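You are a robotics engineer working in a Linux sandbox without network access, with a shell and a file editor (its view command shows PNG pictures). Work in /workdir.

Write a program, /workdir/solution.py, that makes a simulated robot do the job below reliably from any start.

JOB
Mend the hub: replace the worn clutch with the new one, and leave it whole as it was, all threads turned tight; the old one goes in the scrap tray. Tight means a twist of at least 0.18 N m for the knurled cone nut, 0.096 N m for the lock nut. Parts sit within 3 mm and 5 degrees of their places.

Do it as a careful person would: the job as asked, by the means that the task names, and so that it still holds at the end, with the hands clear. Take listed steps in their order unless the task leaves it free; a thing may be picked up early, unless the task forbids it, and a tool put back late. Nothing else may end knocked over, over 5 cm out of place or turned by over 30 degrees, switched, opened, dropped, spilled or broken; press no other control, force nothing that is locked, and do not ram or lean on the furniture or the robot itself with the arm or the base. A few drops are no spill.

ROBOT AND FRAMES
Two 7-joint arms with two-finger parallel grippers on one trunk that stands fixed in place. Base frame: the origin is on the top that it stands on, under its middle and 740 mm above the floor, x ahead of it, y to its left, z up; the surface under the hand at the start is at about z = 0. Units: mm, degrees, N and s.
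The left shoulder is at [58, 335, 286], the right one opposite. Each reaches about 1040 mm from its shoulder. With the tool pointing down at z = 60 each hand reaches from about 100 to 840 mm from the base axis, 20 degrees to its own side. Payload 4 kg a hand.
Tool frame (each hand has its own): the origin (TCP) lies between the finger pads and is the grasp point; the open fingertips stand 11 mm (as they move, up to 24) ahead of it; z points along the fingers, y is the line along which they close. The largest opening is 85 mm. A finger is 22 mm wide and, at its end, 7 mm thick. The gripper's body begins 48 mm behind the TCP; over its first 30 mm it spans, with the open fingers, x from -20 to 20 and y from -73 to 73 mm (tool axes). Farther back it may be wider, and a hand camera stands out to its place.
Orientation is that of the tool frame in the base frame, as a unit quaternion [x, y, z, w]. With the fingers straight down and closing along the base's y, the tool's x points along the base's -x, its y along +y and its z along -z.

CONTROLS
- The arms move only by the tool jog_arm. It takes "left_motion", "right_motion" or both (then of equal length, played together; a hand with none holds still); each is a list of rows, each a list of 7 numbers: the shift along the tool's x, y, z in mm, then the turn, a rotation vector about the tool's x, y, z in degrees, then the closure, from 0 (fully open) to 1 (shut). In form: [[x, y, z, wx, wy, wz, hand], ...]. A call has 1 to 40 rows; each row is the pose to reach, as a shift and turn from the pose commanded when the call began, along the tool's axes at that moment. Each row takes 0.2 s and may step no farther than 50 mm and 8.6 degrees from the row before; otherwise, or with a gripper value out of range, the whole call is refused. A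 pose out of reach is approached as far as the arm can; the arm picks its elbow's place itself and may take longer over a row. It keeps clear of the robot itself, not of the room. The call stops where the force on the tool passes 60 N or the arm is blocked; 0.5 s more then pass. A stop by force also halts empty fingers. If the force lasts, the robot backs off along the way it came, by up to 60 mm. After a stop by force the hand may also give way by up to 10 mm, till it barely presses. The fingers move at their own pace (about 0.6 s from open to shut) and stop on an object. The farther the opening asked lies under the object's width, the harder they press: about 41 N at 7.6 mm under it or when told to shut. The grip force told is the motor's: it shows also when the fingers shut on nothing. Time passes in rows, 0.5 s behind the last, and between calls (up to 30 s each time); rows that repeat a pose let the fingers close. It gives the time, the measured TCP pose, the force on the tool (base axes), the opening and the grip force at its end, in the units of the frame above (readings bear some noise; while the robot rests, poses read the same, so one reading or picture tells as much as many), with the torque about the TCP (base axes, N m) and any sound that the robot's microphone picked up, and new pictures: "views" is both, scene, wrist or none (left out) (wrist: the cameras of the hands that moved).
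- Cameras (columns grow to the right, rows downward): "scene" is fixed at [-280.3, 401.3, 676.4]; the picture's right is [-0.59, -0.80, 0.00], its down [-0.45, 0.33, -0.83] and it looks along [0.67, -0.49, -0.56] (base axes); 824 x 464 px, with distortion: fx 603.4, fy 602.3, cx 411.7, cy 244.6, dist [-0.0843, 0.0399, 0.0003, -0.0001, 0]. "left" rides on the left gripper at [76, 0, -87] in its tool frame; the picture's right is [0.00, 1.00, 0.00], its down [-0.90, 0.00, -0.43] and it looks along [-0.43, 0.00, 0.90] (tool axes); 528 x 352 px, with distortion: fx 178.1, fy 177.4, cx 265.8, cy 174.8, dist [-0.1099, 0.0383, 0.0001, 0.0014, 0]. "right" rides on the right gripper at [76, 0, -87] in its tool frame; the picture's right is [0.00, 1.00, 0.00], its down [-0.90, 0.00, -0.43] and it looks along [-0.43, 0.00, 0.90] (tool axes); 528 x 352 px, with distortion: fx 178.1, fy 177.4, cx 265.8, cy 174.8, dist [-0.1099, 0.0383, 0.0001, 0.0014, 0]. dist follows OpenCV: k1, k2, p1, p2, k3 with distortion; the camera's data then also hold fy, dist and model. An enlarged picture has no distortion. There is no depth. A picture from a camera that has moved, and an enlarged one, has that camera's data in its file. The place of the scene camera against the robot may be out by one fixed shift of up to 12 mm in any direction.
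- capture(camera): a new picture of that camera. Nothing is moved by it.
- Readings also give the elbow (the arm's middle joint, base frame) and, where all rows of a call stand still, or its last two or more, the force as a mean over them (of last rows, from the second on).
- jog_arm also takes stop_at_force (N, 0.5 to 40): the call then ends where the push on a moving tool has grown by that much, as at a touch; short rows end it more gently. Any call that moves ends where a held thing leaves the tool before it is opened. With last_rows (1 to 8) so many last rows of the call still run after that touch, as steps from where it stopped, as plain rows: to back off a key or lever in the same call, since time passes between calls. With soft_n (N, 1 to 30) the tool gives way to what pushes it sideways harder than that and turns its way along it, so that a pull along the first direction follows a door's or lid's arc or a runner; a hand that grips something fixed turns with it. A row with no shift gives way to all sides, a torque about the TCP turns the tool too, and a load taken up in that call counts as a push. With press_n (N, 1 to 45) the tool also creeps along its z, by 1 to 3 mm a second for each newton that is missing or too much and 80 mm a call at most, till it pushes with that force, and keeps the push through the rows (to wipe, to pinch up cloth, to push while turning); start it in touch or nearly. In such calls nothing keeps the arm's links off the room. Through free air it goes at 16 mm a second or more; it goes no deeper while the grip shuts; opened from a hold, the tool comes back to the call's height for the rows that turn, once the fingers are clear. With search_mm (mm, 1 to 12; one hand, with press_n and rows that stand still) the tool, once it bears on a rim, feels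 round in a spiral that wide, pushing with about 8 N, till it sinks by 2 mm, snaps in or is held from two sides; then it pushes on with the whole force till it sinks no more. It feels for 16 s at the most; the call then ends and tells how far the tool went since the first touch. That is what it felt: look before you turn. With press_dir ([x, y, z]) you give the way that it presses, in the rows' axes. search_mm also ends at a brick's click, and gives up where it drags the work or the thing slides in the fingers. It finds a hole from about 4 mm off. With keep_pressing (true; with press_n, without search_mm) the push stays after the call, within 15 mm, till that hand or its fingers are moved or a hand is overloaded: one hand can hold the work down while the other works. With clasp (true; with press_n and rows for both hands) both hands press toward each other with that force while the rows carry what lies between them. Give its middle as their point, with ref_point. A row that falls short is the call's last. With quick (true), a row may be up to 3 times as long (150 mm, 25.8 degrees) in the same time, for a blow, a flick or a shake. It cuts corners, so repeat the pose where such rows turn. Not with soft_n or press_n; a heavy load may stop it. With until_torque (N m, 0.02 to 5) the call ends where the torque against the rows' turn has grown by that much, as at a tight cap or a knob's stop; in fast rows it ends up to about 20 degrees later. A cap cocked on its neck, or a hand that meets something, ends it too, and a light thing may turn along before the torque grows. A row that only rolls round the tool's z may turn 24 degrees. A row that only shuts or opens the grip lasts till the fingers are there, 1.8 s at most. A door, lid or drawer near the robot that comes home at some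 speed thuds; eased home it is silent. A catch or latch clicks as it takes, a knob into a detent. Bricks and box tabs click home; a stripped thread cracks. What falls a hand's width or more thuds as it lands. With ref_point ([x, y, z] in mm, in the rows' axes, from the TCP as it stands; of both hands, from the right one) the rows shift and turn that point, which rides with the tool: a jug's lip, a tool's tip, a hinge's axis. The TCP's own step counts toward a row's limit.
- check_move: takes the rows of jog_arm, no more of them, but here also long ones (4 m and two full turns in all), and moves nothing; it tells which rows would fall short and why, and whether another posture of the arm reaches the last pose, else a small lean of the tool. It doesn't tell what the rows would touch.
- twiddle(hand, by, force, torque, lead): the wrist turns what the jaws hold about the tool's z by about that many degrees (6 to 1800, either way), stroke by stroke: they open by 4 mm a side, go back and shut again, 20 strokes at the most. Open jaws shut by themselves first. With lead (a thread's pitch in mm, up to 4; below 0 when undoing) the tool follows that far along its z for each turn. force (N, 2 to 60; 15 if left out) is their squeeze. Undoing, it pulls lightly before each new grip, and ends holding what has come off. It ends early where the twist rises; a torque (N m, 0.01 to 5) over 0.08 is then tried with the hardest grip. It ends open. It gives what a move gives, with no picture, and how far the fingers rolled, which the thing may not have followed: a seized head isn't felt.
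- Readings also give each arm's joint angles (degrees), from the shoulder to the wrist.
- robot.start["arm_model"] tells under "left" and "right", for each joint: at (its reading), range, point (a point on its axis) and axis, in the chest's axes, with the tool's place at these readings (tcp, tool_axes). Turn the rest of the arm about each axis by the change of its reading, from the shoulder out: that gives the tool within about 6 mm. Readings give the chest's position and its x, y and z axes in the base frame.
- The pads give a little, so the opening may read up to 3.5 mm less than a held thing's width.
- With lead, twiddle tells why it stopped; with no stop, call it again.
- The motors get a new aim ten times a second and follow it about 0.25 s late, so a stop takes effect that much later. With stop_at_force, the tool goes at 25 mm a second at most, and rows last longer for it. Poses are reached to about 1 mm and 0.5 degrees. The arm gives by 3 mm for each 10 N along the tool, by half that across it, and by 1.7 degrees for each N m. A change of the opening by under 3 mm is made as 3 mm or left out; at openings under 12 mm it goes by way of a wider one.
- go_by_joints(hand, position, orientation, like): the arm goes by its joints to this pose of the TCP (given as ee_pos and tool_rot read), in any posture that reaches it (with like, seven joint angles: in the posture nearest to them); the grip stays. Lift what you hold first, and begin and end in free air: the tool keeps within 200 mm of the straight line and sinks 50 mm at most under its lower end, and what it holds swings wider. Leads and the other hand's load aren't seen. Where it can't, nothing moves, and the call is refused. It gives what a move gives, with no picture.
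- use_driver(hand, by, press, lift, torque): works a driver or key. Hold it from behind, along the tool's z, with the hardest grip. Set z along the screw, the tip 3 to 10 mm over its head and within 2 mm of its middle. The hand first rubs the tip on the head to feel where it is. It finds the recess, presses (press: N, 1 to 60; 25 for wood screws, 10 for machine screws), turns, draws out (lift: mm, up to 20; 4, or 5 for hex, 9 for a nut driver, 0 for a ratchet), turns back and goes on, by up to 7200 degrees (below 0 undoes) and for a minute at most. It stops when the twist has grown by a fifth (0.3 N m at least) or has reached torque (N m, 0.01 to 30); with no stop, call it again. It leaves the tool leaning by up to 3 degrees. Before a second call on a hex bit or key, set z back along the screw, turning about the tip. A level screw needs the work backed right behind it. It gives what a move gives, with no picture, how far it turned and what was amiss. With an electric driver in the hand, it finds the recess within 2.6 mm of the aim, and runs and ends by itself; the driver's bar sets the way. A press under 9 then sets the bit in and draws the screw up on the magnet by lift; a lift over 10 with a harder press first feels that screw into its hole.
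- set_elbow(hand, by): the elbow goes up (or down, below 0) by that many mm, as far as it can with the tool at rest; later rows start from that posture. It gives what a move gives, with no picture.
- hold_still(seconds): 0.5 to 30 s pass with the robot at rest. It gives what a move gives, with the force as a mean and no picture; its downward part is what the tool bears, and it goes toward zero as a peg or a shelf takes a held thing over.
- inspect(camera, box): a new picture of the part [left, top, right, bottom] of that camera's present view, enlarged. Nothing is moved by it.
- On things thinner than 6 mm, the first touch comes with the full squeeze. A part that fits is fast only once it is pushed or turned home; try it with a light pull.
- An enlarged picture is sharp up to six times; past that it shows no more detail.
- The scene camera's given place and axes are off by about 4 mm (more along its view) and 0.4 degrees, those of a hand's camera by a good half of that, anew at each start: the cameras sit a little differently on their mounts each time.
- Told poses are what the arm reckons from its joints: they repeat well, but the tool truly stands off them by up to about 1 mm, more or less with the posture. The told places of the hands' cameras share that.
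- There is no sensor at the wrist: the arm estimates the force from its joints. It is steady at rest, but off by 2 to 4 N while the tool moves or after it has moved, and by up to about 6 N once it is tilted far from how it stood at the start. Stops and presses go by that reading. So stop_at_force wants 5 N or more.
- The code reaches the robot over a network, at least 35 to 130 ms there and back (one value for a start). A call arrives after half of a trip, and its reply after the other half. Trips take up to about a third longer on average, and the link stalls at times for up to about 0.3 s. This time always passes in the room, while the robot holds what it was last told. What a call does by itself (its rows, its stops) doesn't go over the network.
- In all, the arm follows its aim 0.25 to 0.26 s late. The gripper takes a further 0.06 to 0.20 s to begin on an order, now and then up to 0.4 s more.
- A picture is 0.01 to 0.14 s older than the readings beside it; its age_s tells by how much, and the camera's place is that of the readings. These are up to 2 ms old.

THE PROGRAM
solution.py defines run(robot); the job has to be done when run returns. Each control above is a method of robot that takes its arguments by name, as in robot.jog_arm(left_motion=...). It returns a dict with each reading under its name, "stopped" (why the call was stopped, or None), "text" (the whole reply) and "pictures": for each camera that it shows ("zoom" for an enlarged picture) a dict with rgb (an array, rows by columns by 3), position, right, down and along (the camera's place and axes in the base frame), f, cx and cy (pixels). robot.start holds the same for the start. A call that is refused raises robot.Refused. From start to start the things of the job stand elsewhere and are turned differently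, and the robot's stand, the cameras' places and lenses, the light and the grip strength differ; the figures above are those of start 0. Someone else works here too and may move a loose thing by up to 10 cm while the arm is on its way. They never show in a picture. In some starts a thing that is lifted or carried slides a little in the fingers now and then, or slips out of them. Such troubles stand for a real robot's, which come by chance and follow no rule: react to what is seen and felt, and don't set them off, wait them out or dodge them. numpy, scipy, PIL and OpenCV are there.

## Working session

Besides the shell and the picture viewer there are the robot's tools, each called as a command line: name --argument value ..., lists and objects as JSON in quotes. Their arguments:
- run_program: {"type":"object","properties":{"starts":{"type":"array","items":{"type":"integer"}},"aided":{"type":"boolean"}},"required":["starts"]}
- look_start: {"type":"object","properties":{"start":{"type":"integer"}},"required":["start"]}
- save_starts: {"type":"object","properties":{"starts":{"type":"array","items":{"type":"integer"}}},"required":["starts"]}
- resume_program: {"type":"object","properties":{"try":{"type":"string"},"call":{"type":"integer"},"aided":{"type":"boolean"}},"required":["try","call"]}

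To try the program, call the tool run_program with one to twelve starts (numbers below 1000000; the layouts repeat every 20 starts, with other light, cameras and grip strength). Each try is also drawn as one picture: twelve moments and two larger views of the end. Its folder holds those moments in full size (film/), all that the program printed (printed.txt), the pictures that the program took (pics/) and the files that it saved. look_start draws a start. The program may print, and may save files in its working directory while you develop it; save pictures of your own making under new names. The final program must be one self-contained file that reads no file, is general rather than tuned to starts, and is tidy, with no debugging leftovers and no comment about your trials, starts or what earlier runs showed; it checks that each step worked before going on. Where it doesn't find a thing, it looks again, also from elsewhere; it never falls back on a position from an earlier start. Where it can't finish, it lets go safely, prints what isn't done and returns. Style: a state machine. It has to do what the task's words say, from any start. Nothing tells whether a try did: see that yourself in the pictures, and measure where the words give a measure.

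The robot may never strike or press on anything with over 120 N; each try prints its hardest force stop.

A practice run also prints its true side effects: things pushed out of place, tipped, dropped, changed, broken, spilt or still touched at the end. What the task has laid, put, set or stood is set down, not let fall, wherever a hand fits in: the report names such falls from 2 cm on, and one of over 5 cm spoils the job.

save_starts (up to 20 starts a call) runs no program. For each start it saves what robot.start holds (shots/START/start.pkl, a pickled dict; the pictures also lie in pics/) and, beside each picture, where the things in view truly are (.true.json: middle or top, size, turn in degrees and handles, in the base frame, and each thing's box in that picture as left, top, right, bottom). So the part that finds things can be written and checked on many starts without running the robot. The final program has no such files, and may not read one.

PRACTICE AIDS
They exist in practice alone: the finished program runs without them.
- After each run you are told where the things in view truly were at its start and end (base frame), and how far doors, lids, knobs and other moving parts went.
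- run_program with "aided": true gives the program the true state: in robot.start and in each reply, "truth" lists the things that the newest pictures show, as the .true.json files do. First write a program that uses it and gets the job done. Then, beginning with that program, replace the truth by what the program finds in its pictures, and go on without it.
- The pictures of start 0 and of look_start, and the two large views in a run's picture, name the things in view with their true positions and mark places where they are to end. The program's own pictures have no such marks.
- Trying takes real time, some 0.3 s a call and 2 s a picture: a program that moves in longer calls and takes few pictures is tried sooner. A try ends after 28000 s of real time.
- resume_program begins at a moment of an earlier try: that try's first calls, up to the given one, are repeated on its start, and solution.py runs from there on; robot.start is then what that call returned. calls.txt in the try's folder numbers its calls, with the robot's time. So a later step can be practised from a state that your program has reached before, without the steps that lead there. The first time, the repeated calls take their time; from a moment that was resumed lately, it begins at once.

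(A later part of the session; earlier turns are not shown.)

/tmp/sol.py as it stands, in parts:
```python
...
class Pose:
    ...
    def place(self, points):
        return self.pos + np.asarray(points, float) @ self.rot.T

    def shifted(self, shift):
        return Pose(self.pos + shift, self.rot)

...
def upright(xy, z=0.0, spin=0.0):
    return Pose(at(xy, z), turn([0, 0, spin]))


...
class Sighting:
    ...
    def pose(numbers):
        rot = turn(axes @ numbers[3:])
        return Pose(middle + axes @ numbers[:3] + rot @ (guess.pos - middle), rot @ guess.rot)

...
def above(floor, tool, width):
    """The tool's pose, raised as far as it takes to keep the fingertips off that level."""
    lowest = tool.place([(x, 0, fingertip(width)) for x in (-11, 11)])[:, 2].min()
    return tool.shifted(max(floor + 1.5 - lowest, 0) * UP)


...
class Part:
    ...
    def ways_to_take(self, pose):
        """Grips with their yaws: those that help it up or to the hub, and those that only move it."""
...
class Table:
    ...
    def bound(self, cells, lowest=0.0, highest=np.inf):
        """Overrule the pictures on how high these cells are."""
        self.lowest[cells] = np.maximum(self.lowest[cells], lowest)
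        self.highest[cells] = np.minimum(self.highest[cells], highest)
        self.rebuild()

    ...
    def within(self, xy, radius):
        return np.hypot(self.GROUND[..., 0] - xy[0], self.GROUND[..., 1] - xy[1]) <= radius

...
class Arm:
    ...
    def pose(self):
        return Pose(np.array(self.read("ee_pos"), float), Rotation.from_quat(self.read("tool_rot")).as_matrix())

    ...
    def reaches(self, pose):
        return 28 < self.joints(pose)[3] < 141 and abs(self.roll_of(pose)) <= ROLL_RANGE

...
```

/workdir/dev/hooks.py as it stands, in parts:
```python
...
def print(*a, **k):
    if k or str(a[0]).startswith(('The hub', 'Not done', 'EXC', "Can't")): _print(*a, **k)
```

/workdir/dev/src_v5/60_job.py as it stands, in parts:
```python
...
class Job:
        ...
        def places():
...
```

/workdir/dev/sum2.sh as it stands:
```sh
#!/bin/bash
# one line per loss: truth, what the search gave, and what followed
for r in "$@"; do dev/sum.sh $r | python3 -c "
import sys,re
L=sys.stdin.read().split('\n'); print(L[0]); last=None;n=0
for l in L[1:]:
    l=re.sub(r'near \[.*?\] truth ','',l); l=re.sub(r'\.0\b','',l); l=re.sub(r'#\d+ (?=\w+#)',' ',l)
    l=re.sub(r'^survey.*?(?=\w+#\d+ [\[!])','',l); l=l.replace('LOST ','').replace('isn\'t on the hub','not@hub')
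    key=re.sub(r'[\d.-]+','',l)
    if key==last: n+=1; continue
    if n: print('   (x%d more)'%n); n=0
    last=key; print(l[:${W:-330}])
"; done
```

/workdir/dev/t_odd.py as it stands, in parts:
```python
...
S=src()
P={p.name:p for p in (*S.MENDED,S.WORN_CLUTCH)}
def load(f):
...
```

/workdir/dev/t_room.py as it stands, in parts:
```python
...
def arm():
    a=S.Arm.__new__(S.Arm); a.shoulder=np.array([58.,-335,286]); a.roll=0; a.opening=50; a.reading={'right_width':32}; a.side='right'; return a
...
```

```bash
cd /workdir && cat dev/src/25_parts.py dev/src/30_table.py dev/t_room.py
```

```text
# ---------------------------------------------------------------- the hand and the hub's parts

FULL_OPENING = 85.0
CAMERA = np.array([76.0, 0.0, -87.0])
LEAN_BACK, LEAN_ON, LEAN_FAR = -32.0, 45.0, 72.0


def fingertip(width):
    """How far the fingertips stand ahead of the TCP; the fingers swing on 57 mm links."""
    return np.sqrt(57.15 ** 2 - (width / 2 - 5.5) ** 2) - 33.15


def hand_balls(width):
    """Balls (x, y, z, radius) in the tool frame that fill the hand and the wrist."""
    half = width / 2
    fingers = [(x, side * y, z, radius) for side in (-1, 1) for x, y, z, radius in (
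        (-6, half + 4, fingertip(width) - 6, 6), (6, half + 4, fingertip(width) - 6, 6),
        (0, half + 6, -5, 13), (0, half + 12, -25, 18), (0, 0.5 * half + 28, -60, 26))]
    wrist = [(0, 0, z, 46) for z in range(-100, -330, -45)]
    return np.array(fingers + wrist + [(*CAMERA, 28), (45, 0, -120, 35), (45, 0, -175, 35)], float)


def above(floor, tool, width):
    """The tool's pose, raised as far as it takes to keep the fingertips off that level."""
    lowest = tool.place([(x, 0, fingertip(width)) for x in (-11, 11)])[:, 2].min()
    return tool.shifted(max(floor + 1.5 - lowest, 0) * UP)


@dataclass(frozen=True)
class Grip:
    """A way to hold a part: `point` of the tool lies on its axis, `height` from its foot."""
    width: float
    height: float
    lean: float = 0.0
    point: tuple = (0.0, 0.0, 0.0)
    play: float = 18.0

    @property
    def opening(self):
        return min(self.width + self.play, FULL_OPENING)

    def tool(self, pose, yaw):
        rot = pointing_down(yaw, self.lean)
        return Pose(pose.place(self.height * UP) - rot @ self.point, rot)

    def matches(self, hold):
        """Whether a part that has this pose in the tool is held this way."""
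        return (np.linalg.norm(hold.place(self.height * UP) - self.point) < 7
                and angle_between(hold.axis, pointing_down(0, self.lean)[2]) < 10)


def pinch(width, height, lean):
    """A grip with the fingertips, for a part that is only to be put down again."""
    return Grip(width, height, lean, (0, 0, fingertip(width) - 8))


@dataclass(frozen=True, eq=False)
class Part:
    """A loose part of the hub.

    seat: the height of its foot in the hub. grip: how it is held to go on or come off.
    waists: the width and height at which it can be pinched when upright, on its side, and upside down.
    tilts: those at which it may come to rest on a table, as far as they look different.
    low_grip: for a part that would swing round in the fingers if it were pinched upside down.
    """
    name: str
    shape: Shape
    seat: float
    grip: Grip
    waists: tuple
    tilts: tuple
    low_grip: Grip = None

    @property
    def opening(self):
        return min(2 * self.shape.radius + 17, FULL_OPENING)

    def ways_to_take(self, pose):
        """Grips with their yaws: those that help it up or to the hub, and those that only move it."""
        waist, length = self.waists[round(pose.tilt / 90)], self.shape.height
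        if pose.on_end:
            yaws = pose.spin + 90 + np.arange(0, 360, 360 / (self.shape.sides or 36))
            ways = [(pinch(*waist, lean), yaws) for lean in (LEAN_BACK, LEAN_ON, 0)]
            if pose.tilt < 90:
                return [(self.grip, yaws)], ways
            return [(self.low_grip, yaws)] if self.low_grip else ways[:2], ways[2:]
        ahead, back = bearing(pose.axis), bearing(-pose.axis)
        ways = [(pinch(*waist, LEAN_BACK), [ahead]), (pinch(*waist, LEAN_ON), [back]),
                (pinch(*waist, 0), [ahead, back])]
        if pose.tilt < 60:
            return [(replace(self.grip, lean=pose.tilt), [back]), (replace(self.grip, lean=LEAN_BACK), [ahead])], ways
        endwise = [(pinch(length, length / 2, lean), [ahead + 90, back + 90]) for lean in (0, LEAN_BACK, LEAN_ON)]
        return ways[:2], ways[2:] + endwise

    def leans_to_rest(self, hold):
        """The hand's leans at which it may be let go from this hold, the most upright first.

        It rights itself from a small tilt. A disc can't lie on its side, so it is stood on its rim to topple.
        """
        if abs(hold.axis[1]) > 0.7:
            return [0.0]
        standing, leans = np.degrees(np.arctan2(hold.axis[0], -hold.axis[2])), []
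        for tilt, most in ((0, LEAN_ON), (90, LEAN_ON) if 90 in self.tilts else (60, LEAN_FAR), (180, LEAN_ON)):
            leans += [np.clip(lean, LEAN_BACK, most) for lean in (wrap(standing - tilt), wrap(standing + tilt))
                      if LEAN_BACK - 22 < lean < most + 22]
        return list(dict.fromkeys(np.round(leans, 3))) or [0.0]


AXLE_TOP = 154.0
AXLE = Shape([Section(0, AXLE_TOP - 1.5, 4.5), Section(AXLE_TOP - 1.5, AXLE_TOP, 4.5, taper=-1)])
PITCH = 1.0
THREAD = 6 * 360.0

LOCK_NUT = Part(
    "lock nut", Shape([Section(0, 10, 9.5, sides=6)], [Section(0, 10, 5.0)]),
    seat=140, grip=Grip(18.9, 25.8), waists=((18.9, 5), (20.5, 5), (18.9, 5)), tilts=(0, 90))
CONE_NUT = Part(
    "cone nut", Shape([Section(0, 1.5, 9.25), Section(1.5, 12, 12.5)], [Section(0, 12, 5.0)]),
    seat=128, grip=Grip(24.8, 25.8), waists=3 * ((24.8, 6),), tilts=(0, 90))
SPROCKET = Part(
    "sprocket", Shape([Section(0, 15, 12.75), Section(15, 18.5, 21), Section(18.5, 21.5, 38.6, sides=18),
                       Section(21.5, 31.6, 17.5)], [Section(0, 31.6, 5.5)]),
    seat=96, grip=Grip(34.9, 46.5), waists=3 * ((75.5, 20),), tilts=(0, 36, 180))
SHELL = Part(
    "shell", Shape([Section(0, 6, 22.5), Section(6, 9, 30.5), Section(9, 61, 21.5), Section(61, 64, 30.5),
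                    Section(64, 73.6, 22.5)],
                   [Section(0, 58, 18.5), Section(58, 72.5, 13.5), Section(72.5, 73.6, 13.5, taper=1)]),
    seat=37, grip=Grip(44.9, 87.5), waists=((60.5, 62.5), (43.2, 31), (60.5, 7.5)), tilts=(0, 90, 180),
    low_grip=replace(pinch(43.2, 42.6, lean=55), play=38))
# The axle is too long for the hand to reach a clutch from straight above, so the hand leans.
NEW_CLUTCH, WORN_CLUTCH = (Part(
    name, Shape([Section(0, 1.1, 15.3, taper=1), Section(1.1, 14, 16.4), Section(14, 24, 16.4, taper, ribbed=ribbed)],
                [Section(0, 1.4, 6.8, taper=-1), Section(1.4, 24, 5.4)]),
    seat=67, grip=Grip(31.6, 10, lean=35, point=(-4.5, 0, 19)), waists=3 * ((31.6, 7),), tilts=(0, 90, 106, 180))
    for name, taper, ribbed in (("new clutch", -0.32, True), ("worn clutch", -0.44, False)))
SPROCKET_LEDGE = 21.5
BRAKE_ARM_TOP, BRAKE_ARM_SKEW = 31.0, 11.0
NUTS = (CONE_NUT, LOCK_NUT)
MENDED = (NEW_CLUTCH, SHELL, SPROCKET, CONE_NUT, LOCK_NUT)

TRAY_SIZE, TRAY_RIM, TRAY_FLOOR = np.array([110, 130]), 28.0, 4.0
TRAY_WALL = [at(TRAY_SIZE / 2 * (x, y), 0) for x, y in product(np.linspace(-1, 1, 9), repeat=2)
             if 1 in (abs(x), abs(y))]


# ---------------------------------------------------------------- the table

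class Table:
    """What stands on the table, carved out of pictures: space seen against bare wood is empty."""
    CELL = 10.0
    XS, YS, ZS = np.arange(-200, 800, CELL), np.arange(-600, 550, CELL), np.arange(0, 290, CELL)
    GROUND = np.stack(np.meshgrid(XS, YS, [0.0], indexing="ij"), -1)[:, :, 0]

    def __init__(self):
        self.space = np.stack(np.meshgrid(self.XS, self.YS, self.ZS, indexing="ij"), -1)
        self.empty = np.zeros(self.space.shape[:3], bool)
        x, y = self.GROUND[..., 0], np.abs(self.GROUND[..., 1])
        mast = np.select([(x <= 20) & (y <= 20), (x <= 70) & (y <= 30), np.hypot(x, y) <= 50], [500.0, 115.0, 85.0])
        self.lowest, self.highest = mast, np.full(mast.shape, np.inf)
        self.views = []
        self.heights = self.room = None

    def add(self, view, before=None):
        colours = Colours(view, before)
        self.views.append((view, colours))
        labels, _ = ndimage.label(cv2.morphologyEx(colours.wood.astype(np.uint8), cv2.MORPH_OPEN, disc(2)))
        large = np.bincount(labels.ravel()) > 400
        large[0] = False
        self.empty |= view.read(large[labels], self.space) > 0.9
        self.rebuild()

    def bound(self, cells, lowest=0.0, highest=np.inf):
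        """Overrule the pictures on how high these cells are."""
        self.lowest[cells] = np.maximum(self.lowest[cells], lowest)
        self.highest[cells] = np.minimum(self.highest[cells], highest)
        self.rebuild()

    def rebuild(self):
        """Pile up what stands on the table. A thing may lean away from the robot, where it hides the wood."""
        nearer_x, nearer_y = (np.arange(len(line)) - np.sign(line).astype(int) for line in (self.XS, self.YS))
        layer, carved = ~self.empty[..., 0], np.zeros(self.lowest.shape)
        for k, level in enumerate(self.ZS):
            layer = layer & ~self.empty[..., k] & (self.highest > level)
            carved[layer] = level + self.CELL
            layer = layer | layer[nearer_x] | layer[:, nearer_y]
        self.heights = np.maximum(carved, self.lowest)
        solid = np.arange(0, 600, self.CELL) < self.heights[..., None]
        self.room = ndimage.distance_transform_edt(~solid) * self.CELL - self.CELL / 2

    def within(self, xy, radius):
        return np.hypot(self.GROUND[..., 0] - xy[0], self.GROUND[..., 1] - xy[1]) <= radius

    def evidence(self, colour, height, since=0, until=None):
        """Per cell, the share of the views that show this colour at that height over it."""
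        points, (votes, count) = self.GROUND + height * UP, np.zeros((2, *self.lowest.shape))
        for view, colours in self.views[since:until]:
            votes += view.read(getattr(colours, colour) * (view.covered == 0), points)
            count += view.read(view.covered == 0, points)
        return votes / np.maximum(count, 2.5)

    def peaks(self, scores, apart, least):
        """The places of the highest scores, best first."""
        scores = scores.copy()
        while scores.max() > least:
            place = self.GROUND[np.unravel_index(scores.argmax(), scores.shape)]
            scores[self.within(place, apart)] = least
            yield place

    def clearance(self, points, posts=(), slack=0.0):
        """How far points are from `posts`, each (x, y, radius, top), and from the map's things less `slack`."""
        cells = (points - [self.XS[0], self.YS[0], 0]) / self.CELL
        room = ndimage.map_coordinates(self.room, np.moveaxis(cells, -1, 0), order=1, mode="nearest") + slack
        if len(posts):
            posts, points = np.array(posts), points[..., None, :]
            aside = np.linalg.norm(points[..., :2] - posts[:, :2], axis=-1) - posts[:, 2]
            room = np.minimum(room, np.hypot(aside.clip(0), (points[..., 2] - posts[:, 3]).clip(0)).min(axis=-1))
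        return room


import sys; sys.path.insert(0,'/workdir/dev')
from t_odd import *
def arm():
    a=S.Arm.__new__(S.Arm); a.shoulder=np.array([58.,-335,286]); a.roll=0; a.opening=50; a.reading={'right_width':32}; a.side='right'; return a
def bench(run):
    f=sorted(glob.glob(f'/workdir/runs/{run}/odd*.pkl'),key=lambda f:int(f.split('odd')[-1][:-4]))[0]
    b,d,_=load(f); b.arm=arm(); return b
```

```bash
cd /workdir && W=300 dev/sum2.sh runs/031_start149 | cut -c1-400 | head -40; ls runs/031_start149 | head -20; cat dev/hooks.py
```

```text
== runs/031_start149
put_on#250 [SLIP p=[228.7 -72.2 162.4]] search_#255 <#262 0.54 0> pick_up put_on#276 !the new clutch stops 64 mm over its seat! set_dow pick_up put_on pick_up put_on pick_up put_on#374 [SLIP p=[ 530. -259.4 144.5]] search_#379 <#384 0.78 0> pick_up put_on pick_up put_on#425 [SLIP p=[246.9 39.8 254.9

calls.txt
film
film.png
log.txt
odd43.pkl
odd471.pkl
odd687.pkl
pics
printed.txt
rec.pkl
solution.py


# ======== DEV HOOKS (not in the final program)
import pickle as _pk, traceback as _tb, random as _rd
np.set_printoptions(precision=1, suppress=True, linewidth=200)
_LOG = open('log.txt', 'a'); _REC = []; _G = {'n': 0, 'truth': {}, 't': 0, 'drops': {}}
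_NAMES = {'lock nut': 'lock nut', 'cone nut': 'knurled cone nut', 'sprocket': 'sprocket driver', 'shell': 'hub shell', 'new clutch': 'clutch', 'worn clutch': 'worn clutch'}
_CFG = dict(drop=0.0, per_part=2, parts=tuple(_NAMES))
#CFG
def _log(*a): print(*a, file=_LOG, flush=True)
def _truths(r):
    T = {}
    for cam in ('scene', 'right'): r.capture(camera=cam); T.update(_G['truth'])
    return T
class _Robot:
    def __init__(s, r): s.r = r; s.start = r.start; s.Refused = r.Refused
    def __getattr__(s, name):
        f = getattr(s.r, name)
        def call(**kw):
            _G['n'] += 1
            job = _G.get('job'); rows = kw.get('right_motion')
            if name == 'jog_arm' and rows and job.bench.held and job.bench.held.name in _CFG['parts'] and job.bench.held.grip.matches(job.bench.hold):
                part = job.bench.held; step = job.arm.aim.rot @ rows[-1][:3]
                if np.hypot(*step[:2]) > 60 and _G['drops'].get(part, 0) < _CFG['per_part'] and _rd.random() < _CFG['drop']:
                    _G['drops'][part] = _G['drops'].get(part, 0) + 1
                    k = _rd.randrange(len(rows)); rows = [list(r) for r in (rows + rows[-1:] * 3)[:k + 3]]
                    for r in rows[k:]: r[6] = max(0, 1 - (job.arm.width + 22) / 85)
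                    kw['right_motion'] = rows; _log('  INJECT drop', part.name, k)
            try: r = f(**kw)
            except s.Refused as e: _log(f"  #{_G['n']} REFUSED {name}", str(e)[:200]); _G['n'] -= 1; raise
            _G['t'] = r.get('t', _G['t'])
            if name in ('inspect', 'capture'):
                _G['truth'] = {t['name']: t for t in r.get('truth', []) if 'centre' in t}
                for p in r['pictures'].values(): p['call'] = _G['n']
            elif name == 'check_move':
                if 'every row' not in r['text']: _log(f"  #{_G['n']} check", r['text'][27:130])
            elif name != 'hold_still':
                h = 'left' if 'left_motion' in kw or kw.get('hand') == 'left' else 'right'
                ex = [l for l in r['text'].split('\n') if not l.startswith(('left', 'right', 'chest', 't:'))]
                R = Rotation.from_quat(r[h + '_tool_rot']).as_matrix(); q = r[h + '_joint angles']
                _log(f"  #{_G['n']} {name[:3]}{len(kw.get(h + '_motion', []))} t={r['t']:.0f} p={np.array(r[h + '_ee_pos'])} yaw={yaw_of(R):.0f} ln={np.degrees(np.arctan2(R[2, 0], -R[2, 2])):.1f} F={np.array(r[h + '_force']).round().astype(int)} w={r[h + '_width']} g={r[h + '_grip_force']:.0f} tz={r[h + '_torque'][2]:.2f} q3567={[round(q[i]) for i in (2, 4, 5, 6)]} ez={r[h + '_elbow'][2]:.0f}", ' | '.join(ex).replace('(right hand)', '').replace('the force on the tool changed by as much as was asked; the commanded pose now lies on the row', 'TOUCH ').replace("'s line, as far along as the tool got", '')[:400])
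            return r
        return call
_vi = View.__init__
def _view_init(s, picture, mount=None): _vi(s, picture, mount); s.call = picture.get('call')
View.__init__ = _view_init
_refine = refine
def refine(view, shape, guess, spread, blinds=(), axes=np.eye(3)):
    pose, match = _refine(view, shape, guess, spread, blinds, axes)
    part = next((p for p in (*MENDED, WORN_CLUTCH) if p.shape is shape), None)
    if part:
        t = _G['truth'].get(_NAMES[part.name]); b = _G['job'].bench; mid = pose.place(shape.middle)
        kind = 'held' if b.held is part else 'hub' if b.on_hub(pose) else 'table'
        ex = ''
        if kind == 'held':
            h = b.arm.pose.inverse(); m0 = b.hold.place(shape.middle); ex = f"seen-hold={h.place(mid) - m0} pitch={rotvec_of((h * pose).rot @ b.hold.rot.T)[1]:.1f}"
            if t: ex += f" true-hold={h.place(t['centre']) - m0}"
        _log(f"   #{view.call} SEE {part.name} {kind} m={match:.2f} {mid} tilt={pose.tilt:.0f} az={pose.spin if pose.on_end else bearing(pose.axis):.0f}", f"err={mid - t['centre']} ttilt={t.get('tilt')} tyaw={t.get('yaw')}" if t else '', ex)
        _REC.append(dict(call=view.call, part=part.name, kind=kind, pos=pose.pos, rot=pose.rot, match=match, truth=t, truths=dict(_G['truth']), cam=(view.pose.pos, view.pose.rot), covered=np.packbits(view.covered), tool=(b.arm.pose.pos, b.arm.pose.rot), width=b.arm.width, hub=b.hub, hold=(b.hold.pos, b.hold.rot) if b.held else None, state=_G.get('state')))
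    return pose, match
_st = Bench.sight_tray
def _sight_tray(s, near):
    ok = _st(s, near); t = _G['truth'].get('scrap tray')
    _log(f"   TRAY {ok} {s.tray and s.tray.pos}", f"err={s.tray.pos[:2] - t['centre'][:2]}" if t and ok else ''); return ok
Bench.sight_tray = _sight_tray
_cal = Bench.calibrate
def _calibrate(s, sights):
    r = _cal(s, sights); _log('   CAL', r, s.hub, r and (s.arm.mount.pos, rotvec_of(s.arm.mount.rot) * 10)); return r
Bench.calibrate = _calibrate
_odd = Bench.odd_spots
def _odd_spots(s, part, since, moved):
    r = _odd(s, part, since, moved); _log('   ODD', part.name, since, [p[:2].astype(int).tolist() for p in r[:8]])
    _pk.dump(dict(views=[(v.call, v.pose.pos, v.pose.rot, np.packbits(v.covered), getattr(v, 'ref', None)) for v, _ in s.table.views], since=since, moved=moved, part=part.name, hub=s.hub, bounds=(s.table.lowest, s.table.highest), tray=(s.tray.pos, s.tray.rot), places={p.name: (q.pos, q.rot) for p, q in s.places.items()}, truth=_G.get('lost')), open(f"odd{_G['n']}.pkl", 'wb'))
    return r
Bench.odd_spots = _odd_spots
_add = Table.add
def _table_add(s, view, before=None):
    view.ref = next((k for k, (v, _) in enumerate(s.views) if v is before), None); _add(s, view, before)
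Table.add = _table_add
_app = Bench.approach
def _approach(s, ranked, height):
    r = _app(s, ranked, height)
    if ranked: _log(f"   APPROACH n={len(ranked)} got={next((k for k, p in enumerate(ranked) if p is r), None)}")
    return r
Bench.approach = _approach
def _wrap(name):
    f = getattr(Job, name)
    def g(s, *a, **k):
        _G['state'] = name
        _log(f"STATE {name} #{_G['n']} t={_G['t']:.0f} stack={len(s.stack)} held={s.bench.held.name if s.bench.held else None}")
        if name == 'search_for' and 'truth' in s.robot.start and s.stack and len(s.missing) and next(iter(s.missing.values())) is not None or name == 'search_for' and 'truth' in s.robot.start and not s.stack:
            part = next(iter(s.missing)); s.robot.hold_still(seconds=1.0); t = _G['lost'] = _truths(s.robot).get(_NAMES[part.name])
            _log('  LOST', part.name, 'near', s.missing[part].pos, 'truth', t and (t['centre'], t['tilt'], t['yaw']))
        try: return f(s, *a, **k)
        except (Trouble, s.robot.Refused) as e:
            _log('TROUBLE', name, e)
            if 'truth' in s.robot.start and 'left the fingers' not in str(e):
                T = _truths(s.robot)
                _log('  TRUTH', '; '.join(f"{k} {np.array(T[v]['centre'])} {T[v].get('tilt')}" for k, v in _NAMES.items() if v in T))
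            raise
        finally: _pk.dump(_REC, open('rec.pkl', 'wb'))
    g.__name__ = name; setattr(Job, name, g)
for _n in 'survey find_hub measure_hub find_tray unscrew take_off set_down scrap pick_up put_on screw_on recover search_for check give_up'.split():
    _wrap(_n)
if _CFG.get('flip'):
    _FP = next(p for p in MENDED if p.name == _CFG['flip']); _G['phase'] = 0; _fl = _FP.shape.flipped
    _ns, _fp, _sh = Job.next_step, Bench.fit_part, Bench.sight_held
    def _next_step(s):
        b = s.bench
        if not b.held and not s.missing and _FP in b.places and _FP not in s.stack and WORN_CLUTCH in s.stack and len(s.stack) == 1:
            if _G['phase'] == 0: _G['phase'] = 1; b.places[_FP] = _fl(b.places[_FP])
            if b.places[_FP].tilt > 30: return s.pick_up(_FP)
            if _G['phase'] == 2: _print('righted'); return None
            _G['phase'] = 2; _log('  INJECT drop flipped 0'); s.lose(_FP, _fl(b.places[_FP]))
        return _ns(s)
    def _fit_part(s, view, part, guesses, *a, **k):
        if part is not _FP or _G['phase'] != 1: return _fp(s, view, part, guesses, *a, **k)
        pose, m = _fp(s, view, part, [_fl(g) for g in guesses], *a, **k); return _fl(pose), m
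    def _sight_held(s):
        if s.held is not _FP or _G['phase'] != 1: return _sh(s)
        s.hold = _fl(s.hold); r = _sh(s); s.hold = _fl(s.hold); return r
    _next_step.__name__ = 'next_step'; Job.next_step, Bench.fit_part, Bench.sight_held = _next_step, _fit_part, _sight_held
def run(robot):
    _rd.seed(int(np.asarray(robot.start['pictures']['scene']['rgb']).sum()))
    job = _G['job'] = Job(_Robot(robot))
    try: job.run()
    except Exception as e:
        _log(_tb.format_exc()); print('EXC', _G.get('state'), repr(e)[:200])
_print = print
def print(*a, **k):
    if k or str(a[0]).startswith(('The hub', 'Not done', 'EXC', "Can't")): _print(*a, **k)
```

```bash
cd /workdir && cat dev/src/40_arm.py
```

```text
# ---------------------------------------------------------------- an arm

UPPER_ARM, FOREARM, HAND = 420.8, 314.4, 309.5
ROLL_RANGE = 155.0


class Arm:
    """One arm. `aim` is the pose last commanded, from which the rows of a call count."""

    def __init__(self, robot, side):
        self.robot, self.side = robot, side
        self.reading = robot.start
        joints = robot.start["arm_model"][side]["point"]
        self.shoulder = at(joints[0], joints[1][2]) + robot.start["chest position"]
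        self.aim = self.pose
        self.opening = self.width
        self.loaded = False
        self.roll = self.read("joint angles")[6] * (1 if side == "right" else -1)
        self.roll += wrap(self.roll_of(self.aim) - self.roll)
        self.lens = dict(robot.start["pictures"][side])
        self.told_mount = self.aim.inverse() * View(self.lens).told
        self.mount = None

    def read(self, name):
        return self.reading[f"{self.side}_{name}"]

    @property
    def pose(self):
        return Pose(np.array(self.read("ee_pos"), float), Rotation.from_quat(self.read("tool_rot")).as_matrix())

    @property
    def width(self):
        return self.read("width")

    @property
    def holds(self):
        return self.read("grip_force") > 4 and self.width > self.opening + 2

    # -- posture

    def azimuth(self, place):
        return bearing(place - self.shoulder)

    def roll_of(self, pose):
        """How far the tool is turned from its camera facing away from the shoulder."""
        roll = wrap(yaw_of(pose.rot) - self.azimuth(pose.pos))
        return roll if abs(roll) <= ROLL_RANGE + 1 else self.roll + wrap(roll - self.roll)

    def over(self, place, height, roll):
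        """The tool straight down over a place."""
        return Pose(at(place, height), pointing_down(self.azimuth(at(place, 0)) + roll))

    def joints(self, pose):
        """The right arm's joint angles for a pose, with the elbow straight up."""
        wrist = pose.place([0, 0, -HAND]) - self.shoulder
        span = np.clip(np.linalg.norm(wrist), 150, UPPER_ARM + FOREARM - 0.1)
        bend = np.arccos((span ** 2 - UPPER_ARM ** 2 - FOREARM ** 2) / (2 * UPPER_ARM * FOREARM))
        lag = np.arctan2(FOREARM * np.sin(bend), UPPER_ARM + FOREARM * np.cos(bend))
        swing, pitch, bend = bearing(wrist), angle_between(wrist, UP) - np.degrees(lag), np.degrees(bend)
        hand = (turn(swing * UP) @ turn([0, pitch + bend, 0])).T @ pose.rot
        twist, roll = -bearing(hand[:, 2]), wrap(bearing(hand[2]))
        return [float(angle) for angle in (swing, pitch, 0, bend, twist, angle_between(hand[:, 2], UP), roll)]

    def elbow(self, pose):
        swing, pitch = self.joints(pose)[:2]
        return self.shoulder + turn(swing * UP) @ turn([0, pitch, 0]) @ (UPPER_ARM * UP)

    def forearm(self, pose):
        """Points from the elbow toward the wrist."""
        return np.linspace(self.elbow(pose), pose.place([0, 0, -HAND]), 4, endpoint=False)

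    def reaches(self, pose):
        return 28 < self.joints(pose)[3] < 141 and abs(self.roll_of(pose)) <= ROLL_RANGE

    def raised(self, pose, level):
        """The pose at that height, and as much nearer to the shoulder as the arm needs to reach it."""
        inward = -heading(self.azimuth(pose.pos))
        poses = [Pose(at(pose.pos, level) + shift * inward, pose.rot) for shift in range(0, 200, 10)]
        return next((each for each in poses if self.joints(each)[3] > 28), poses[-1])

    def strain(self, pose):
        """How near a pose brings the wrist's joints to their ends, or the hand in line with the forearm."""
        twist, flex, roll = self.joints(pose)[4:]
        return (twist / 100) ** 4 + (flex / 105) ** 8 + (roll / 110) ** 4 + max(30 - flex, 0) / 4

    @property
    def askew(self):
        """Whether the elbow has wandered aside or the wrist has flipped over."""
        joints = self.read("joint angles")
        return abs(joints[2]) > 25 or abs(joints[4]) > 135 or joints[5] < 0

    # -- moving

    def motion(self, rows):
        return {self.side + "_motion": [[*map(float, shift), *map(float, spin),
                                         float(np.clip(1 - opening / FULL_OPENING, 0, 1))]
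                                        for shift, spin, opening in rows]}

    def jog(self, rows, **options):
        """Play rows of (shift, turn, opening); tells whether the last pose was reached."""
        start, (shift, spin, self.opening) = self.aim, rows[-1]
        goal = start.varied([*shift, *spin])
        self.reading = self.robot.jog_arm(**self.motion(rows), **options)
        pose, stopped = self.pose, self.reading["stopped"] or ""
        arrived = not stopped and "press_n" not in options and goal.near(pose, 5, 3)
        if "on the row's line" in stopped:
            along = unit(goal.pos - start.pos)
            self.aim = Pose(start.pos + along * (along @ (pose.pos - start.pos)), goal.rot)
        else:
            self.aim = goal if arrived else pose
        self.roll = self.roll_of(self.aim)
        if self.loaded and not self.holds:
            raise Trouble("the part has left the fingers")
        return arrived

    def rows_to(self, poses):
        """Rows for poses that follow one another; the turn may grow past half a circle."""
        rows, last = [], np.zeros(3)
        for pose in poses:
            step = self.aim.inverse() * pose
            spin = rotvec_of(step.rot)
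            last = min((spin, spin - 360 * unit(spin)), key=lambda other: np.linalg.norm(other - last))
            rows.append((step.pos, last, self.opening))
        return rows

    def way(self, start, goal, stride, swivel=8.2):
        """Poses from `start` to `goal`; the tool turns the way that its wrist has room for."""
        swing = self.azimuth(goal.pos) + self.roll_of(goal) - self.azimuth(start.pos) - self.roll_of(start)
        rest = rotvec_of((turn(swing * UP) @ start.rot).T @ goal.rot)
        length, angle = np.linalg.norm(goal.pos - start.pos), abs(swing) + np.linalg.norm(rest)
        count = int(max(length / stride, angle / swivel)) + 1
        return [Pose(start.pos + share * (goal.pos - start.pos),
                     turn(share * swing * UP) @ start.rot @ turn(share * rest))
                for share in np.arange(1, count + 1) / count]

    def can_pass(self, corners):
        legs = zip([self.aim, *corners], corners)
        poses = [pose for start, goal in legs for pose in self.way(start, goal, 400, 45)]
        return "fall short" not in self.robot.check_move(**self.motion(self.rows_to(poses)))["text"]

    def move(self, goal, stride=40.0, **options):
        """Go straight to `goal`; tells whether it got there."""
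        poses = self.way(self.aim, goal, stride)
        count = 40 if np.allclose(self.aim.rot, goal.rot, atol=0.1) else 18
        return all(self.jog(self.rows_to(poses[k:k + count]), **options) for k in range(0, len(poses), count))

    def go(self, goal, stride=40.0):
        if not self.move(goal, stride):
            raise Trouble(f"the {self.side} arm stopped short: {self.reading['stopped'] or 'no room'}")

    def settle(self, goal):
        """Go to `goal`, and make up for what the readings then still miss."""
        for _ in range(3):
            self.go(goal, stride=15)
            self.rest()
            if goal.near(self.pose, 1.2, 0.7):
                break
            self.aim = self.pose

    def feel(self, goal, force, stride=5.0):
        """Go to `goal` slowly, but stop at a touch; tells whether it got there."""
        return self.move(goal, stride, stop_at_force=force)

    def find_hole(self):
        """Bear down lightly and feel round until the held part sinks."""
        down = (-self.aim.rot[2]).tolist()
        self.jog([((0, 0, 0), (0, 0, 0), self.opening)] * 2, press_n=8, search_mm=5, press_dir=down)

    def rest(self):
        self.reading = self.robot.hold_still(seconds=0.5)

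    def raise_elbow(self):
        """Long moves let the elbow sink aside, toward the things on the table."""
        sunk = self.elbow(self.aim)[2] - self.read("elbow")[2]
        if sunk > 50:
            self.reading = self.robot.set_elbow(hand=self.side, by=float(sunk - 10))

    def swing(self, goal, joints):
        """Go to `goal` by the joints, into the posture that is nearest to these angles."""
        self.reading = self.robot.go_by_joints(hand=self.side, position=goal.pos.tolist(), like=joints,
                                               orientation=Rotation.from_matrix(goal.rot).as_quat().tolist())
        self.aim = goal if goal.near(self.pose, 3, 2) else self.pose
        self.roll = self.roll_of(self.aim)

    def spin(self, angle):
        """Turn about the tool's z; clockwise from above is positive."""
        count = int(abs(angle) / 23.9) + 1
        if not self.jog([((0, 0, 0), (0, 0, angle * (k + 1) / count), self.opening) for k in range(count)]):
            raise Trouble("the wrist can't turn")

    def fingers(self, opening):
        if abs(opening - self.opening) > 0.5:
            self.jog([((0, 0, 0), (0, 0, 0), min(opening, FULL_OPENING))])

    # -- seeing

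    def view(self, picture):
        """A picture of this hand's camera, with the fingers marked."""
        view = View(picture, self.mount)
        tool = view.told * self.told_mount.inverse()
        half, tip = self.width / 2, fingertip(self.width)
        for side in (-1, 1):
            for xs, ys, zs in (((-12, 12), (half - 0.3, half + 9), (tip - 39, tip + 0.5)),
                               ((-16, 16), (half + 3, half + 26), (-45, tip - 22))):
                view.cover(tool.place([(x, side * y, z) for x in xs for y in ys for z in zs]))
        view.cover(tool.place([(x, y, z) for x in (-22, 22) for y in (-75, 75) for z in (-75, -55)]))
        return view

    def camera(self):
        """This hand's camera as it stands now, without a new picture."""
        told = self.pose * self.told_mount
        right, down, along = told.rot.T
        return self.view({**self.lens, "position": told.pos, "right": right, "down": down, "along": along})

    def capture(self):
        self.rest()
        return self.view(self.robot.capture(camera=self.side)["pictures"][self.side])

    def zoom(self, point, reach):
        """An enlarged picture of all within `reach` of a point."""
        self.rest()
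        camera = self.camera()
        half = np.minimum(np.array([1.5, 1.0]) * max(reach, 40) * camera.scale(point), camera.size / 2)
        middle = np.clip(camera.pixels(point), half, camera.size - half)
        box = [int(round(edge)) for edge in (*(middle - half), *(middle + half))]
        return self.view(self.robot.inspect(camera=self.side, box=box)["pictures"]["zoom"])
```

```bash
cd /workdir && grep -n "SEE lock nut" runs/031_start149/log.txt | tail -12 | cut -c1-200; grep -n "STATE\|TROUBLE" runs/031_start149/log.txt | tail -75 | head -20 | cut -c1-160; cat dev/t_odd.py | head -40
```

```text
784:   #693 SEE lock nut table m=0.15 [157.5 113.2  35.9] tilt=0 az=-0  
785:   #693 SEE lock nut table m=0.21 [158.8 113.5  36.4] tilt=0 az=-22  
786:   #693 SEE lock nut table m=0.10 [158.5 118.9  41.9] tilt=90 az=-37  
787:   #693 SEE lock nut table m=0.15 [155.8 110.7  40.5] tilt=90 az=-156  
788:   #693 SEE lock nut table m=0.17 [165.8 113.   40.3] tilt=90 az=0  
789:   #693 SEE lock nut table m=0.16 [156.7 115.8  41.7] tilt=90 az=-48  
790:   #693 SEE lock nut table m=0.17 [166.  113.   40.1] tilt=90 az=1  
791:   #693 SEE lock nut table m=0.27 [160.5 112.4  42.4] tilt=145 az=-35  
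792:   #693 SEE lock nut table m=0.21 [159.1 114.9  39.3] tilt=160 az=75  
793:   #693 SEE lock nut table m=0.21 [160.8 113.2  42.4] tilt=141 az=-2  
794:   #693 SEE lock nut table m=0.09 [157.2 114.7  38.8] tilt=159 az=106  
795:   #693 SEE lock nut table m=0.26 [160.5 112.4  42.2] tilt=146 az=-35  
703:STATE pick_up #632 t=1133 stack=4 held=None
716:STATE put_on #646 t=1154 stack=4 held=lock nut
718:TROUBLE put_on the part has left the fingers
719:STATE recover #648 t=1155 stack=4 held=lock nut
722:STATE take_off #651 t=1158 stack=4 held=None
729:TROUBLE take_off the lock nut isn't on the hub
730:STATE recover #657 t=1164 stack=4 held=None
732:STATE search_for #659 t=1166 stack=4 held=None
796:STATE pick_up #693 t=1221 stack=4 held=None
797:TROUBLE pick_up the hand can't get at the lock nut
798:STATE recover #693 t=1221 stack=4 held=None
800:STATE pick_up #695 t=1245 stack=4 held=None
801:TROUBLE pick_up the hand can't get at the lock nut
802:STATE recover #695 t=1245 stack=4 held=None
804:STATE pick_up #697 t=1247 stack=4 held=None
805:TROUBLE pick_up the hand can't get at the lock nut
806:STATE recover #697 t=1247 stack=4 held=None
808:STATE pick_up #699 t=1249 stack=4 held=None
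809:TROUBLE pick_up the hand can't get at the lock nut
810:STATE recover #699 t=1249 stack=4 held=None
import sys; sys.path.insert(0,'/workdir/dev')
from data import *
S=src()
P={p.name:p for p in (*S.MENDED,S.WORN_CLUTCH)}
def load(f):
    run=f.split('/')[-2]; d=pickle.load(open(f,'rb')); M=picmap(run)
    b=S.Bench(None); b.hub=d['hub']; b.tray=S.Pose(*d['tray']); b.places={P[k]:S.Pose(*v) for k,v in d['places'].items()}
    t=b.table; rb=t.rebuild; t.rebuild=lambda:None; V=[]
    for k,v in enumerate(d['views']):
        call,pos,rot,cov=v[:4]
        w=S.View(pic(M[call] if call else f'/workdir/runs/{run}/pics/000_{"left" if k==0 else "right"}.png')); w.pose=S.Pose(pos,rot); w.covered=np.unpackbits(cov)[:w.covered.size].reshape(w.covered.shape)
        if k>=d['since']>0:
            for part,pose in b.places.items(): w.cover(pose.place(part.shape.middle + 1.15 * (part.shape.corners - part.shape.middle)))
        V.append(w); t.add(w, V[v[4]] if len(v)>4 and v[4] is not None else None)
    t.rebuild=rb; t.bound(t.within(b.hub,85),highest=20); t.bound(b.in_tray(t.GROUND),highest=0)
    if 'bounds' in d: t.lowest,t.highest=d['bounds']; t.rebuild()
    tr=d['truth']['centre'] if d['truth'] else truth0(int(run.split('start')[1]))['clutch']
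    return b,d,np.array(tr)
if __name__=='__main__':
  for f in sys.argv[1:]:
    b,d,tr=load(f); r=b.odd_spots(P[d['part']],d['since'],d.get('moved',d['since']>0))
    k=next((k for k,p in enumerate(r) if S.distance(p,tr)<35),None)
    print(f[5:],d['part'],d['since'],len(d['views']),'truth',tr,'rank',k,'of',len(r),'off',k is not None and round(S.distance(r[k],tr)))
```

View /workdir/runs/031_start149/film.png

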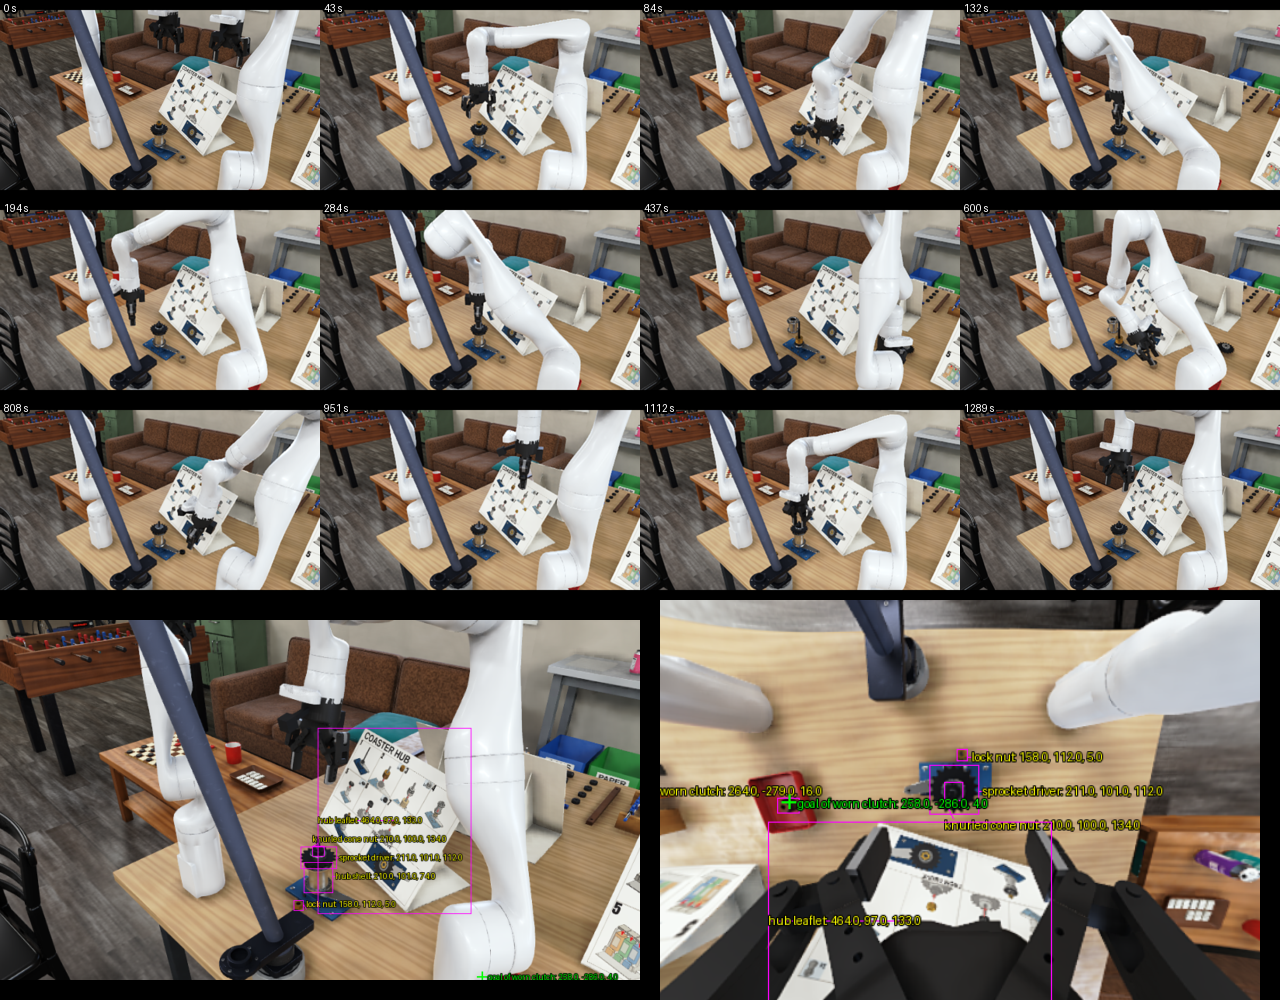

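```bash
cd /workdir && sed -n 733,783p runs/031_start149/log.txt | grep "SEE" | sort -t= -k2 -r | head -5 | cut -c1-150; cat > dev/t_near.py <<'EOF'
import sys; sys.path.insert(0,'/workdir/dev')
from t_room import *
np.set_printoptions(precision=0,suppress=True,linewidth=200)
b,d,_=load('/workdir/runs/031_start149/odd687.pkl'); b.arm=arm()
print({p.name:(q.pos, q.spin) for p,q in b.places.items()})
part=P['lock nut']; pose=S.upright((158,112),0,float(sys.argv[1]) if len(sys.argv)>1 else 0)
t=b.table
corners=pose.place(part.shape.corners)
t.bound(t.within(corners.mean(axis=0), part.shape.size + 12) & (t.heights < corners[:, 2].max() + 45), highest=0)
i,j=int((158+200)/10),int((112+600)/10)
print(t.heights[i-10:i+12,j-12:j+12])
b.places[part]=pose
for grip,yaws in S.chain(*part.ways_to_take(pose)):
  for yaw in yaws:
    tool=S.above(0,grip.tool(pose,yaw),grip.width)
    for slack in (0,45):
        room=b.room([tool.shifted(r*S.UP) for r in (0,40,100)],grip.opening,[part],slack)
        k=np.unravel_index(room.argmin(),room.shape)
        print(f'lean {grip.lean} yaw {yaw%360:.0f} reach {b.arm.reaches(tool)} slack {slack} min {room.min():.0f} at {tuple(map(int,k))} r0 {room[0].min():.0f}', end=' | ')
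    print()
EOF
python3 dev/t_near.py
```

```text
   #693 SEE lock nut table m=0.88 [159.1 113.3   5.4] tilt=0 az=24  
   #693 SEE lock nut table m=0.87 [159.1 113.3   5.5] tilt=0 az=24  
   #693 SEE lock nut table m=0.83 [159.1 113.3   5.3] tilt=0 az=-34  
   #693 SEE lock nut table m=0.64 [159.1 113.3   5.4] tilt=0 az=19  
   #693 SEE lock nut table m=0.47 [159.1 113.3   5.2] tilt=0 az=-24  
{'worn clutch': (array([ 264., -278.,    4.]), np.float64(121.67855213031484)), 'new clutch': (array([211., 101.,  67.]), np.float64(-10.000000000000002)), 'shell': (array([211., 101.,  37.]), np.float64(-1.7207398648667787e-16)), 'sprocket': (array([211., 101.,  96.]), np.float64(-9.991966501524626)), 'cone nut': (array([211., 101., 128.]), np.float64(140.0))}
[[240. 280. 290. 290. 290. 290. 260.   0.   0.   0.   0.   0.   0.   0.   0.   0.   0.   0.   0.   0.   0.   0.   0.   0.]
 [220. 280. 290. 290. 290. 290. 290.   0.   0.   0.   0.   0.   0.   0.   0.   0.   0.   0.   0.   0.   0.   0.   0.   0.]
 [160. 280. 290. 290. 290. 290. 290.   0.   0.   0.   0.   0.   0.   0.   0.   0.   0.   0.   0.   0.   0.   0.   0.   0.]
 [  0. 190. 290. 290. 290. 290.   0.   0.   0.   0.   0.   0.   0.   0.   0.   0.   0.   0.   0.   0.   0.   0.   0.   0.]
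 [  0.   0. 290. 290. 290.   0.   0.   0.   0.   0.   0.   0.   0.   0.   0.   0.   0.   0.   0.   0.   0.   0.   0.   0.]
 [  0.   0.   0.   0.   0.   0.   0.   0.   0.   0.   0.   0.   0.   0.   0.   0.   0.   0.   0.   0.   0.   0.   0.   0.]
 [  0.   0.   0.   0.   0.   0.   0.   0.   0.   0.   0.   0.   0.   0.   0.   0.   0.   0.   0.   0.   0.   0.   0.   0.]
 [  0.   0.   0.   0.   0.   0.   0.   0.   0.   0.   0.   0.   0.   0.   0.   0.   0.   0.   0.   0.   0.   0.   0.   0.]
 [  0.   0.   0.   0.   0.   0.   0.   0.   0.   0.   0.   0.   0.   0.   0.   0.   0.   0.   0.   0.   0.   0.   0.   0.]
 [  0.   0.   0.   0.   0.   0.   0.   0.   0.   0.   0.   0.   0.   0.   0.   0.   0.   0.   0.   0.   0.   0.   0.   0.]
 [  0.   0.   0.   0.   0.   0.   0.   0.   0.   0.   0.   0.   0.   0.   0.   0.   0.   0.   0.   0.   0.   0.   0.   0.]
 [  0.   0.   0.   0.   0.   0.   0.   0.   0.   0.   0.   0.   0.   0.   0.   0.   0.   0.   0.   0.   0.   0.   0.   0.]
 [  0.   0.   0.   0.   0.   0.   0.   0.   0.   0.   0.   0.   0.   0.   0.   0.   0.   0.   0.   0.   0.   0.   0.   0.]
 [  0.   0.   0.   0.  20.  20.  20.  20.  20.  20.  20.  20.   0.   0.  20.  20.  20.  20.  36.  36.  36.  36.   0.   0.]
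 [  0.   0.   0.   0.  20.  20.  20.  20.  20.  20.  20.  20.  20.  20.  36.  36.  36.  36.  36.  36.  36.  36.  36.   0.]
 [  0.  36.  36.  36.  36.  36.  36.  36.  36.  36.  36.  36.  36.  36.  36.  36.  36.  36.  36.  36.  36.  36.  36.   0.]
 [ 36.  36.  36.  36.  36.  36.  36.  36.  36.  36.  36.  36.  36.  36.  36.  36.  36.  36.  36.  36.  36.  36.  36.   0.]
 [ 36.  36.  36.  36.  36.  36.  36.  36.  36.  36.  36.  36.  36.  36.  36.  36.  36.  36.  36.  36.  36.  36.  36.   0.]
 [ 36.  36.  36.  36.  36.  36.  36.  36.  36.  36.  36.  36.  20.  36.  36.  20.  36.  36.  20.   0.   0.   0.   0.   0.]
 [ 36.  36.  36.  36.  36.  36.  36.  36.  20.  20.  20.  20.  20.  20.  20.  20.  20.  20.  20.   0.   0.   0.   0.   0.]
 [  0.   0.  36.  36.   0.   0.   0.   0.   0.   0.   0.   0.   0.   0.   0.   0.   0.   0.   0.   0.   0.   0.   0.   0.]
 [  0.   0.   0.   0.   0.   0.   0.   0.   0.   0.   0.   0.   0.   0.   0.   0.   0.   0.   0.   0.   0.   0.   0.   0.]]
lean 0.0 yaw 90 reach True slack 0 min -29 at (0, 10) r0 -29 | lean 0.0 yaw 90 reach True slack 45 min -29 at (0, 10) r0 -29 | 
lean 0.0 yaw 150 reach True slack 0 min -29 at (0, 10) r0 -29 | lean 0.0 yaw 150 reach True slack 45 min -29 at (0, 10) r0 -29 | 
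lean 0.0 yaw 210 reach True slack 0 min -29 at (0, 10) r0 -29 | lean 0.0 yaw 210 reach True slack 45 min -29 at (0, 10) r0 -29 | 
lean 0.0 yaw 270 reach False slack 0 min -29 at (0, 10) r0 -29 | lean 0.0 yaw 270 reach False slack 45 min -29 at (0, 10) r0 -29 | 
lean 0.0 yaw 330 reach True slack 0 min -29 at (0, 10) r0 -29 | lean 0.0 yaw 330 reach True slack 45 min -29 at (0, 10) r0 -29 | 
lean 0.0 yaw 30 reach True slack 0 min -29 at (0, 10) r0 -29 | lean 0.0 yaw 30 reach True slack 45 min -29 at (0, 10) r0 -29 | 
lean -32.0 yaw 90 reach True slack 0 min -23 at (0, 14) r0 -23 | lean -32.0 yaw 90 reach True slack 45 min -17 at (0, 8) r0 -17 | 
lean -32.0 yaw 150 reach True slack 0 min -43 at (1, 20) r0 -33 | lean -32.0 yaw 150 reach True slack 45 min 2 at (0, 5) r0 2 | 
lean -32.0 yaw 210 reach True slack 0 min -65 at (0, 21) r0 -65 | lean -32.0 yaw 210 reach True slack 45 min -20 at (0, 21) r0 -20 | 
lean -32.0 yaw 270 reach False slack 0 min -26 at (0, 4) r0 -26 | lean -32.0 yaw 270 reach False slack 45 min -26 at (0, 4) r0 -26 | 
lean -32.0 yaw 330 reach True slack 0 min -46 at (0, 10) r0 -46 | lean -32.0 yaw 330 reach True slack 45 min -46 at (0, 10) r0 -46 | 
lean -32.0 yaw 30 reach True slack 0 min -43 at (0, 10) r0 -43 | lean -32.0 yaw 30 reach True slack 45 min -43 at (0, 10) r0 -43 | 
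lean 45.0 yaw 90 reach False slack 0 min -20 at (0, 9) r0 -20 | lean 45.0 yaw 90 reach False slack 45 min -20 at (0, 9) r0 -20 | 
lean 45.0 yaw 150 reach True slack 0 min -51 at (0, 15) r0 -51 | lean 45.0 yaw 150 reach True slack 45 min -46 at (0, 10) r0 -46 | 
lean 45.0 yaw 210 reach True slack 0 min -29 at (0, 10) r0 -29 | lean 45.0 yaw 210 reach True slack 45 min -29 at (0, 10) r0 -29 | 
lean 45.0 yaw 270 reach False slack 0 min -46 at (0, 22) r0 -46 | lean 45.0 yaw 270 reach False slack 45 min -13 at (0, 2) r0 -13 | 
lean 45.0 yaw 330 reach True slack 0 min -56 at (0, 19) r0 -56 | lean 45.0 yaw 330 reach True slack 45 min -11 at (0, 19) r0 -11 | 
lean 45.0 yaw 30 reach True slack 0 min -65 at (0, 21) r0 -65 | lean 45.0 yaw 30 reach True slack 45 min -20 at (0, 21) r0 -20 | 
lean 0 yaw 90 reach True slack 0 min -29 at (0, 10) r0 -29 | lean 0 yaw 90 reach True slack 45 min -29 at (0, 10) r0 -29 | 
lean 0 yaw 150 reach True slack 0 min -29 at (0, 10) r0 -29 | lean 0 yaw 150 reach True slack 45 min -29 at (0, 10) r0 -29 | 
lean 0 yaw 210 reach True slack 0 min -29 at (0, 10) r0 -29 | lean 0 yaw 210 reach True slack 45 min -29 at (0, 10) r0 -29 | 
lean 0 yaw 270 reach False slack 0 min -29 at (0, 10) r0 -29 | lean 0 yaw 270 reach False slack 45 min -29 at (0, 10) r0 -29 | 
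lean 0 yaw 330 reach True slack 0 min -29 at (0, 10) r0 -29 | lean 0 yaw 330 reach True slack 45 min -29 at (0, 10) r0 -29 | 
lean 0 yaw 30 reach True slack 0 min -29 at (0, 10) r0 -29 | lean 0 yaw 30 reach True slack 45 min -29 at (0, 10) r0 -29 | 
```

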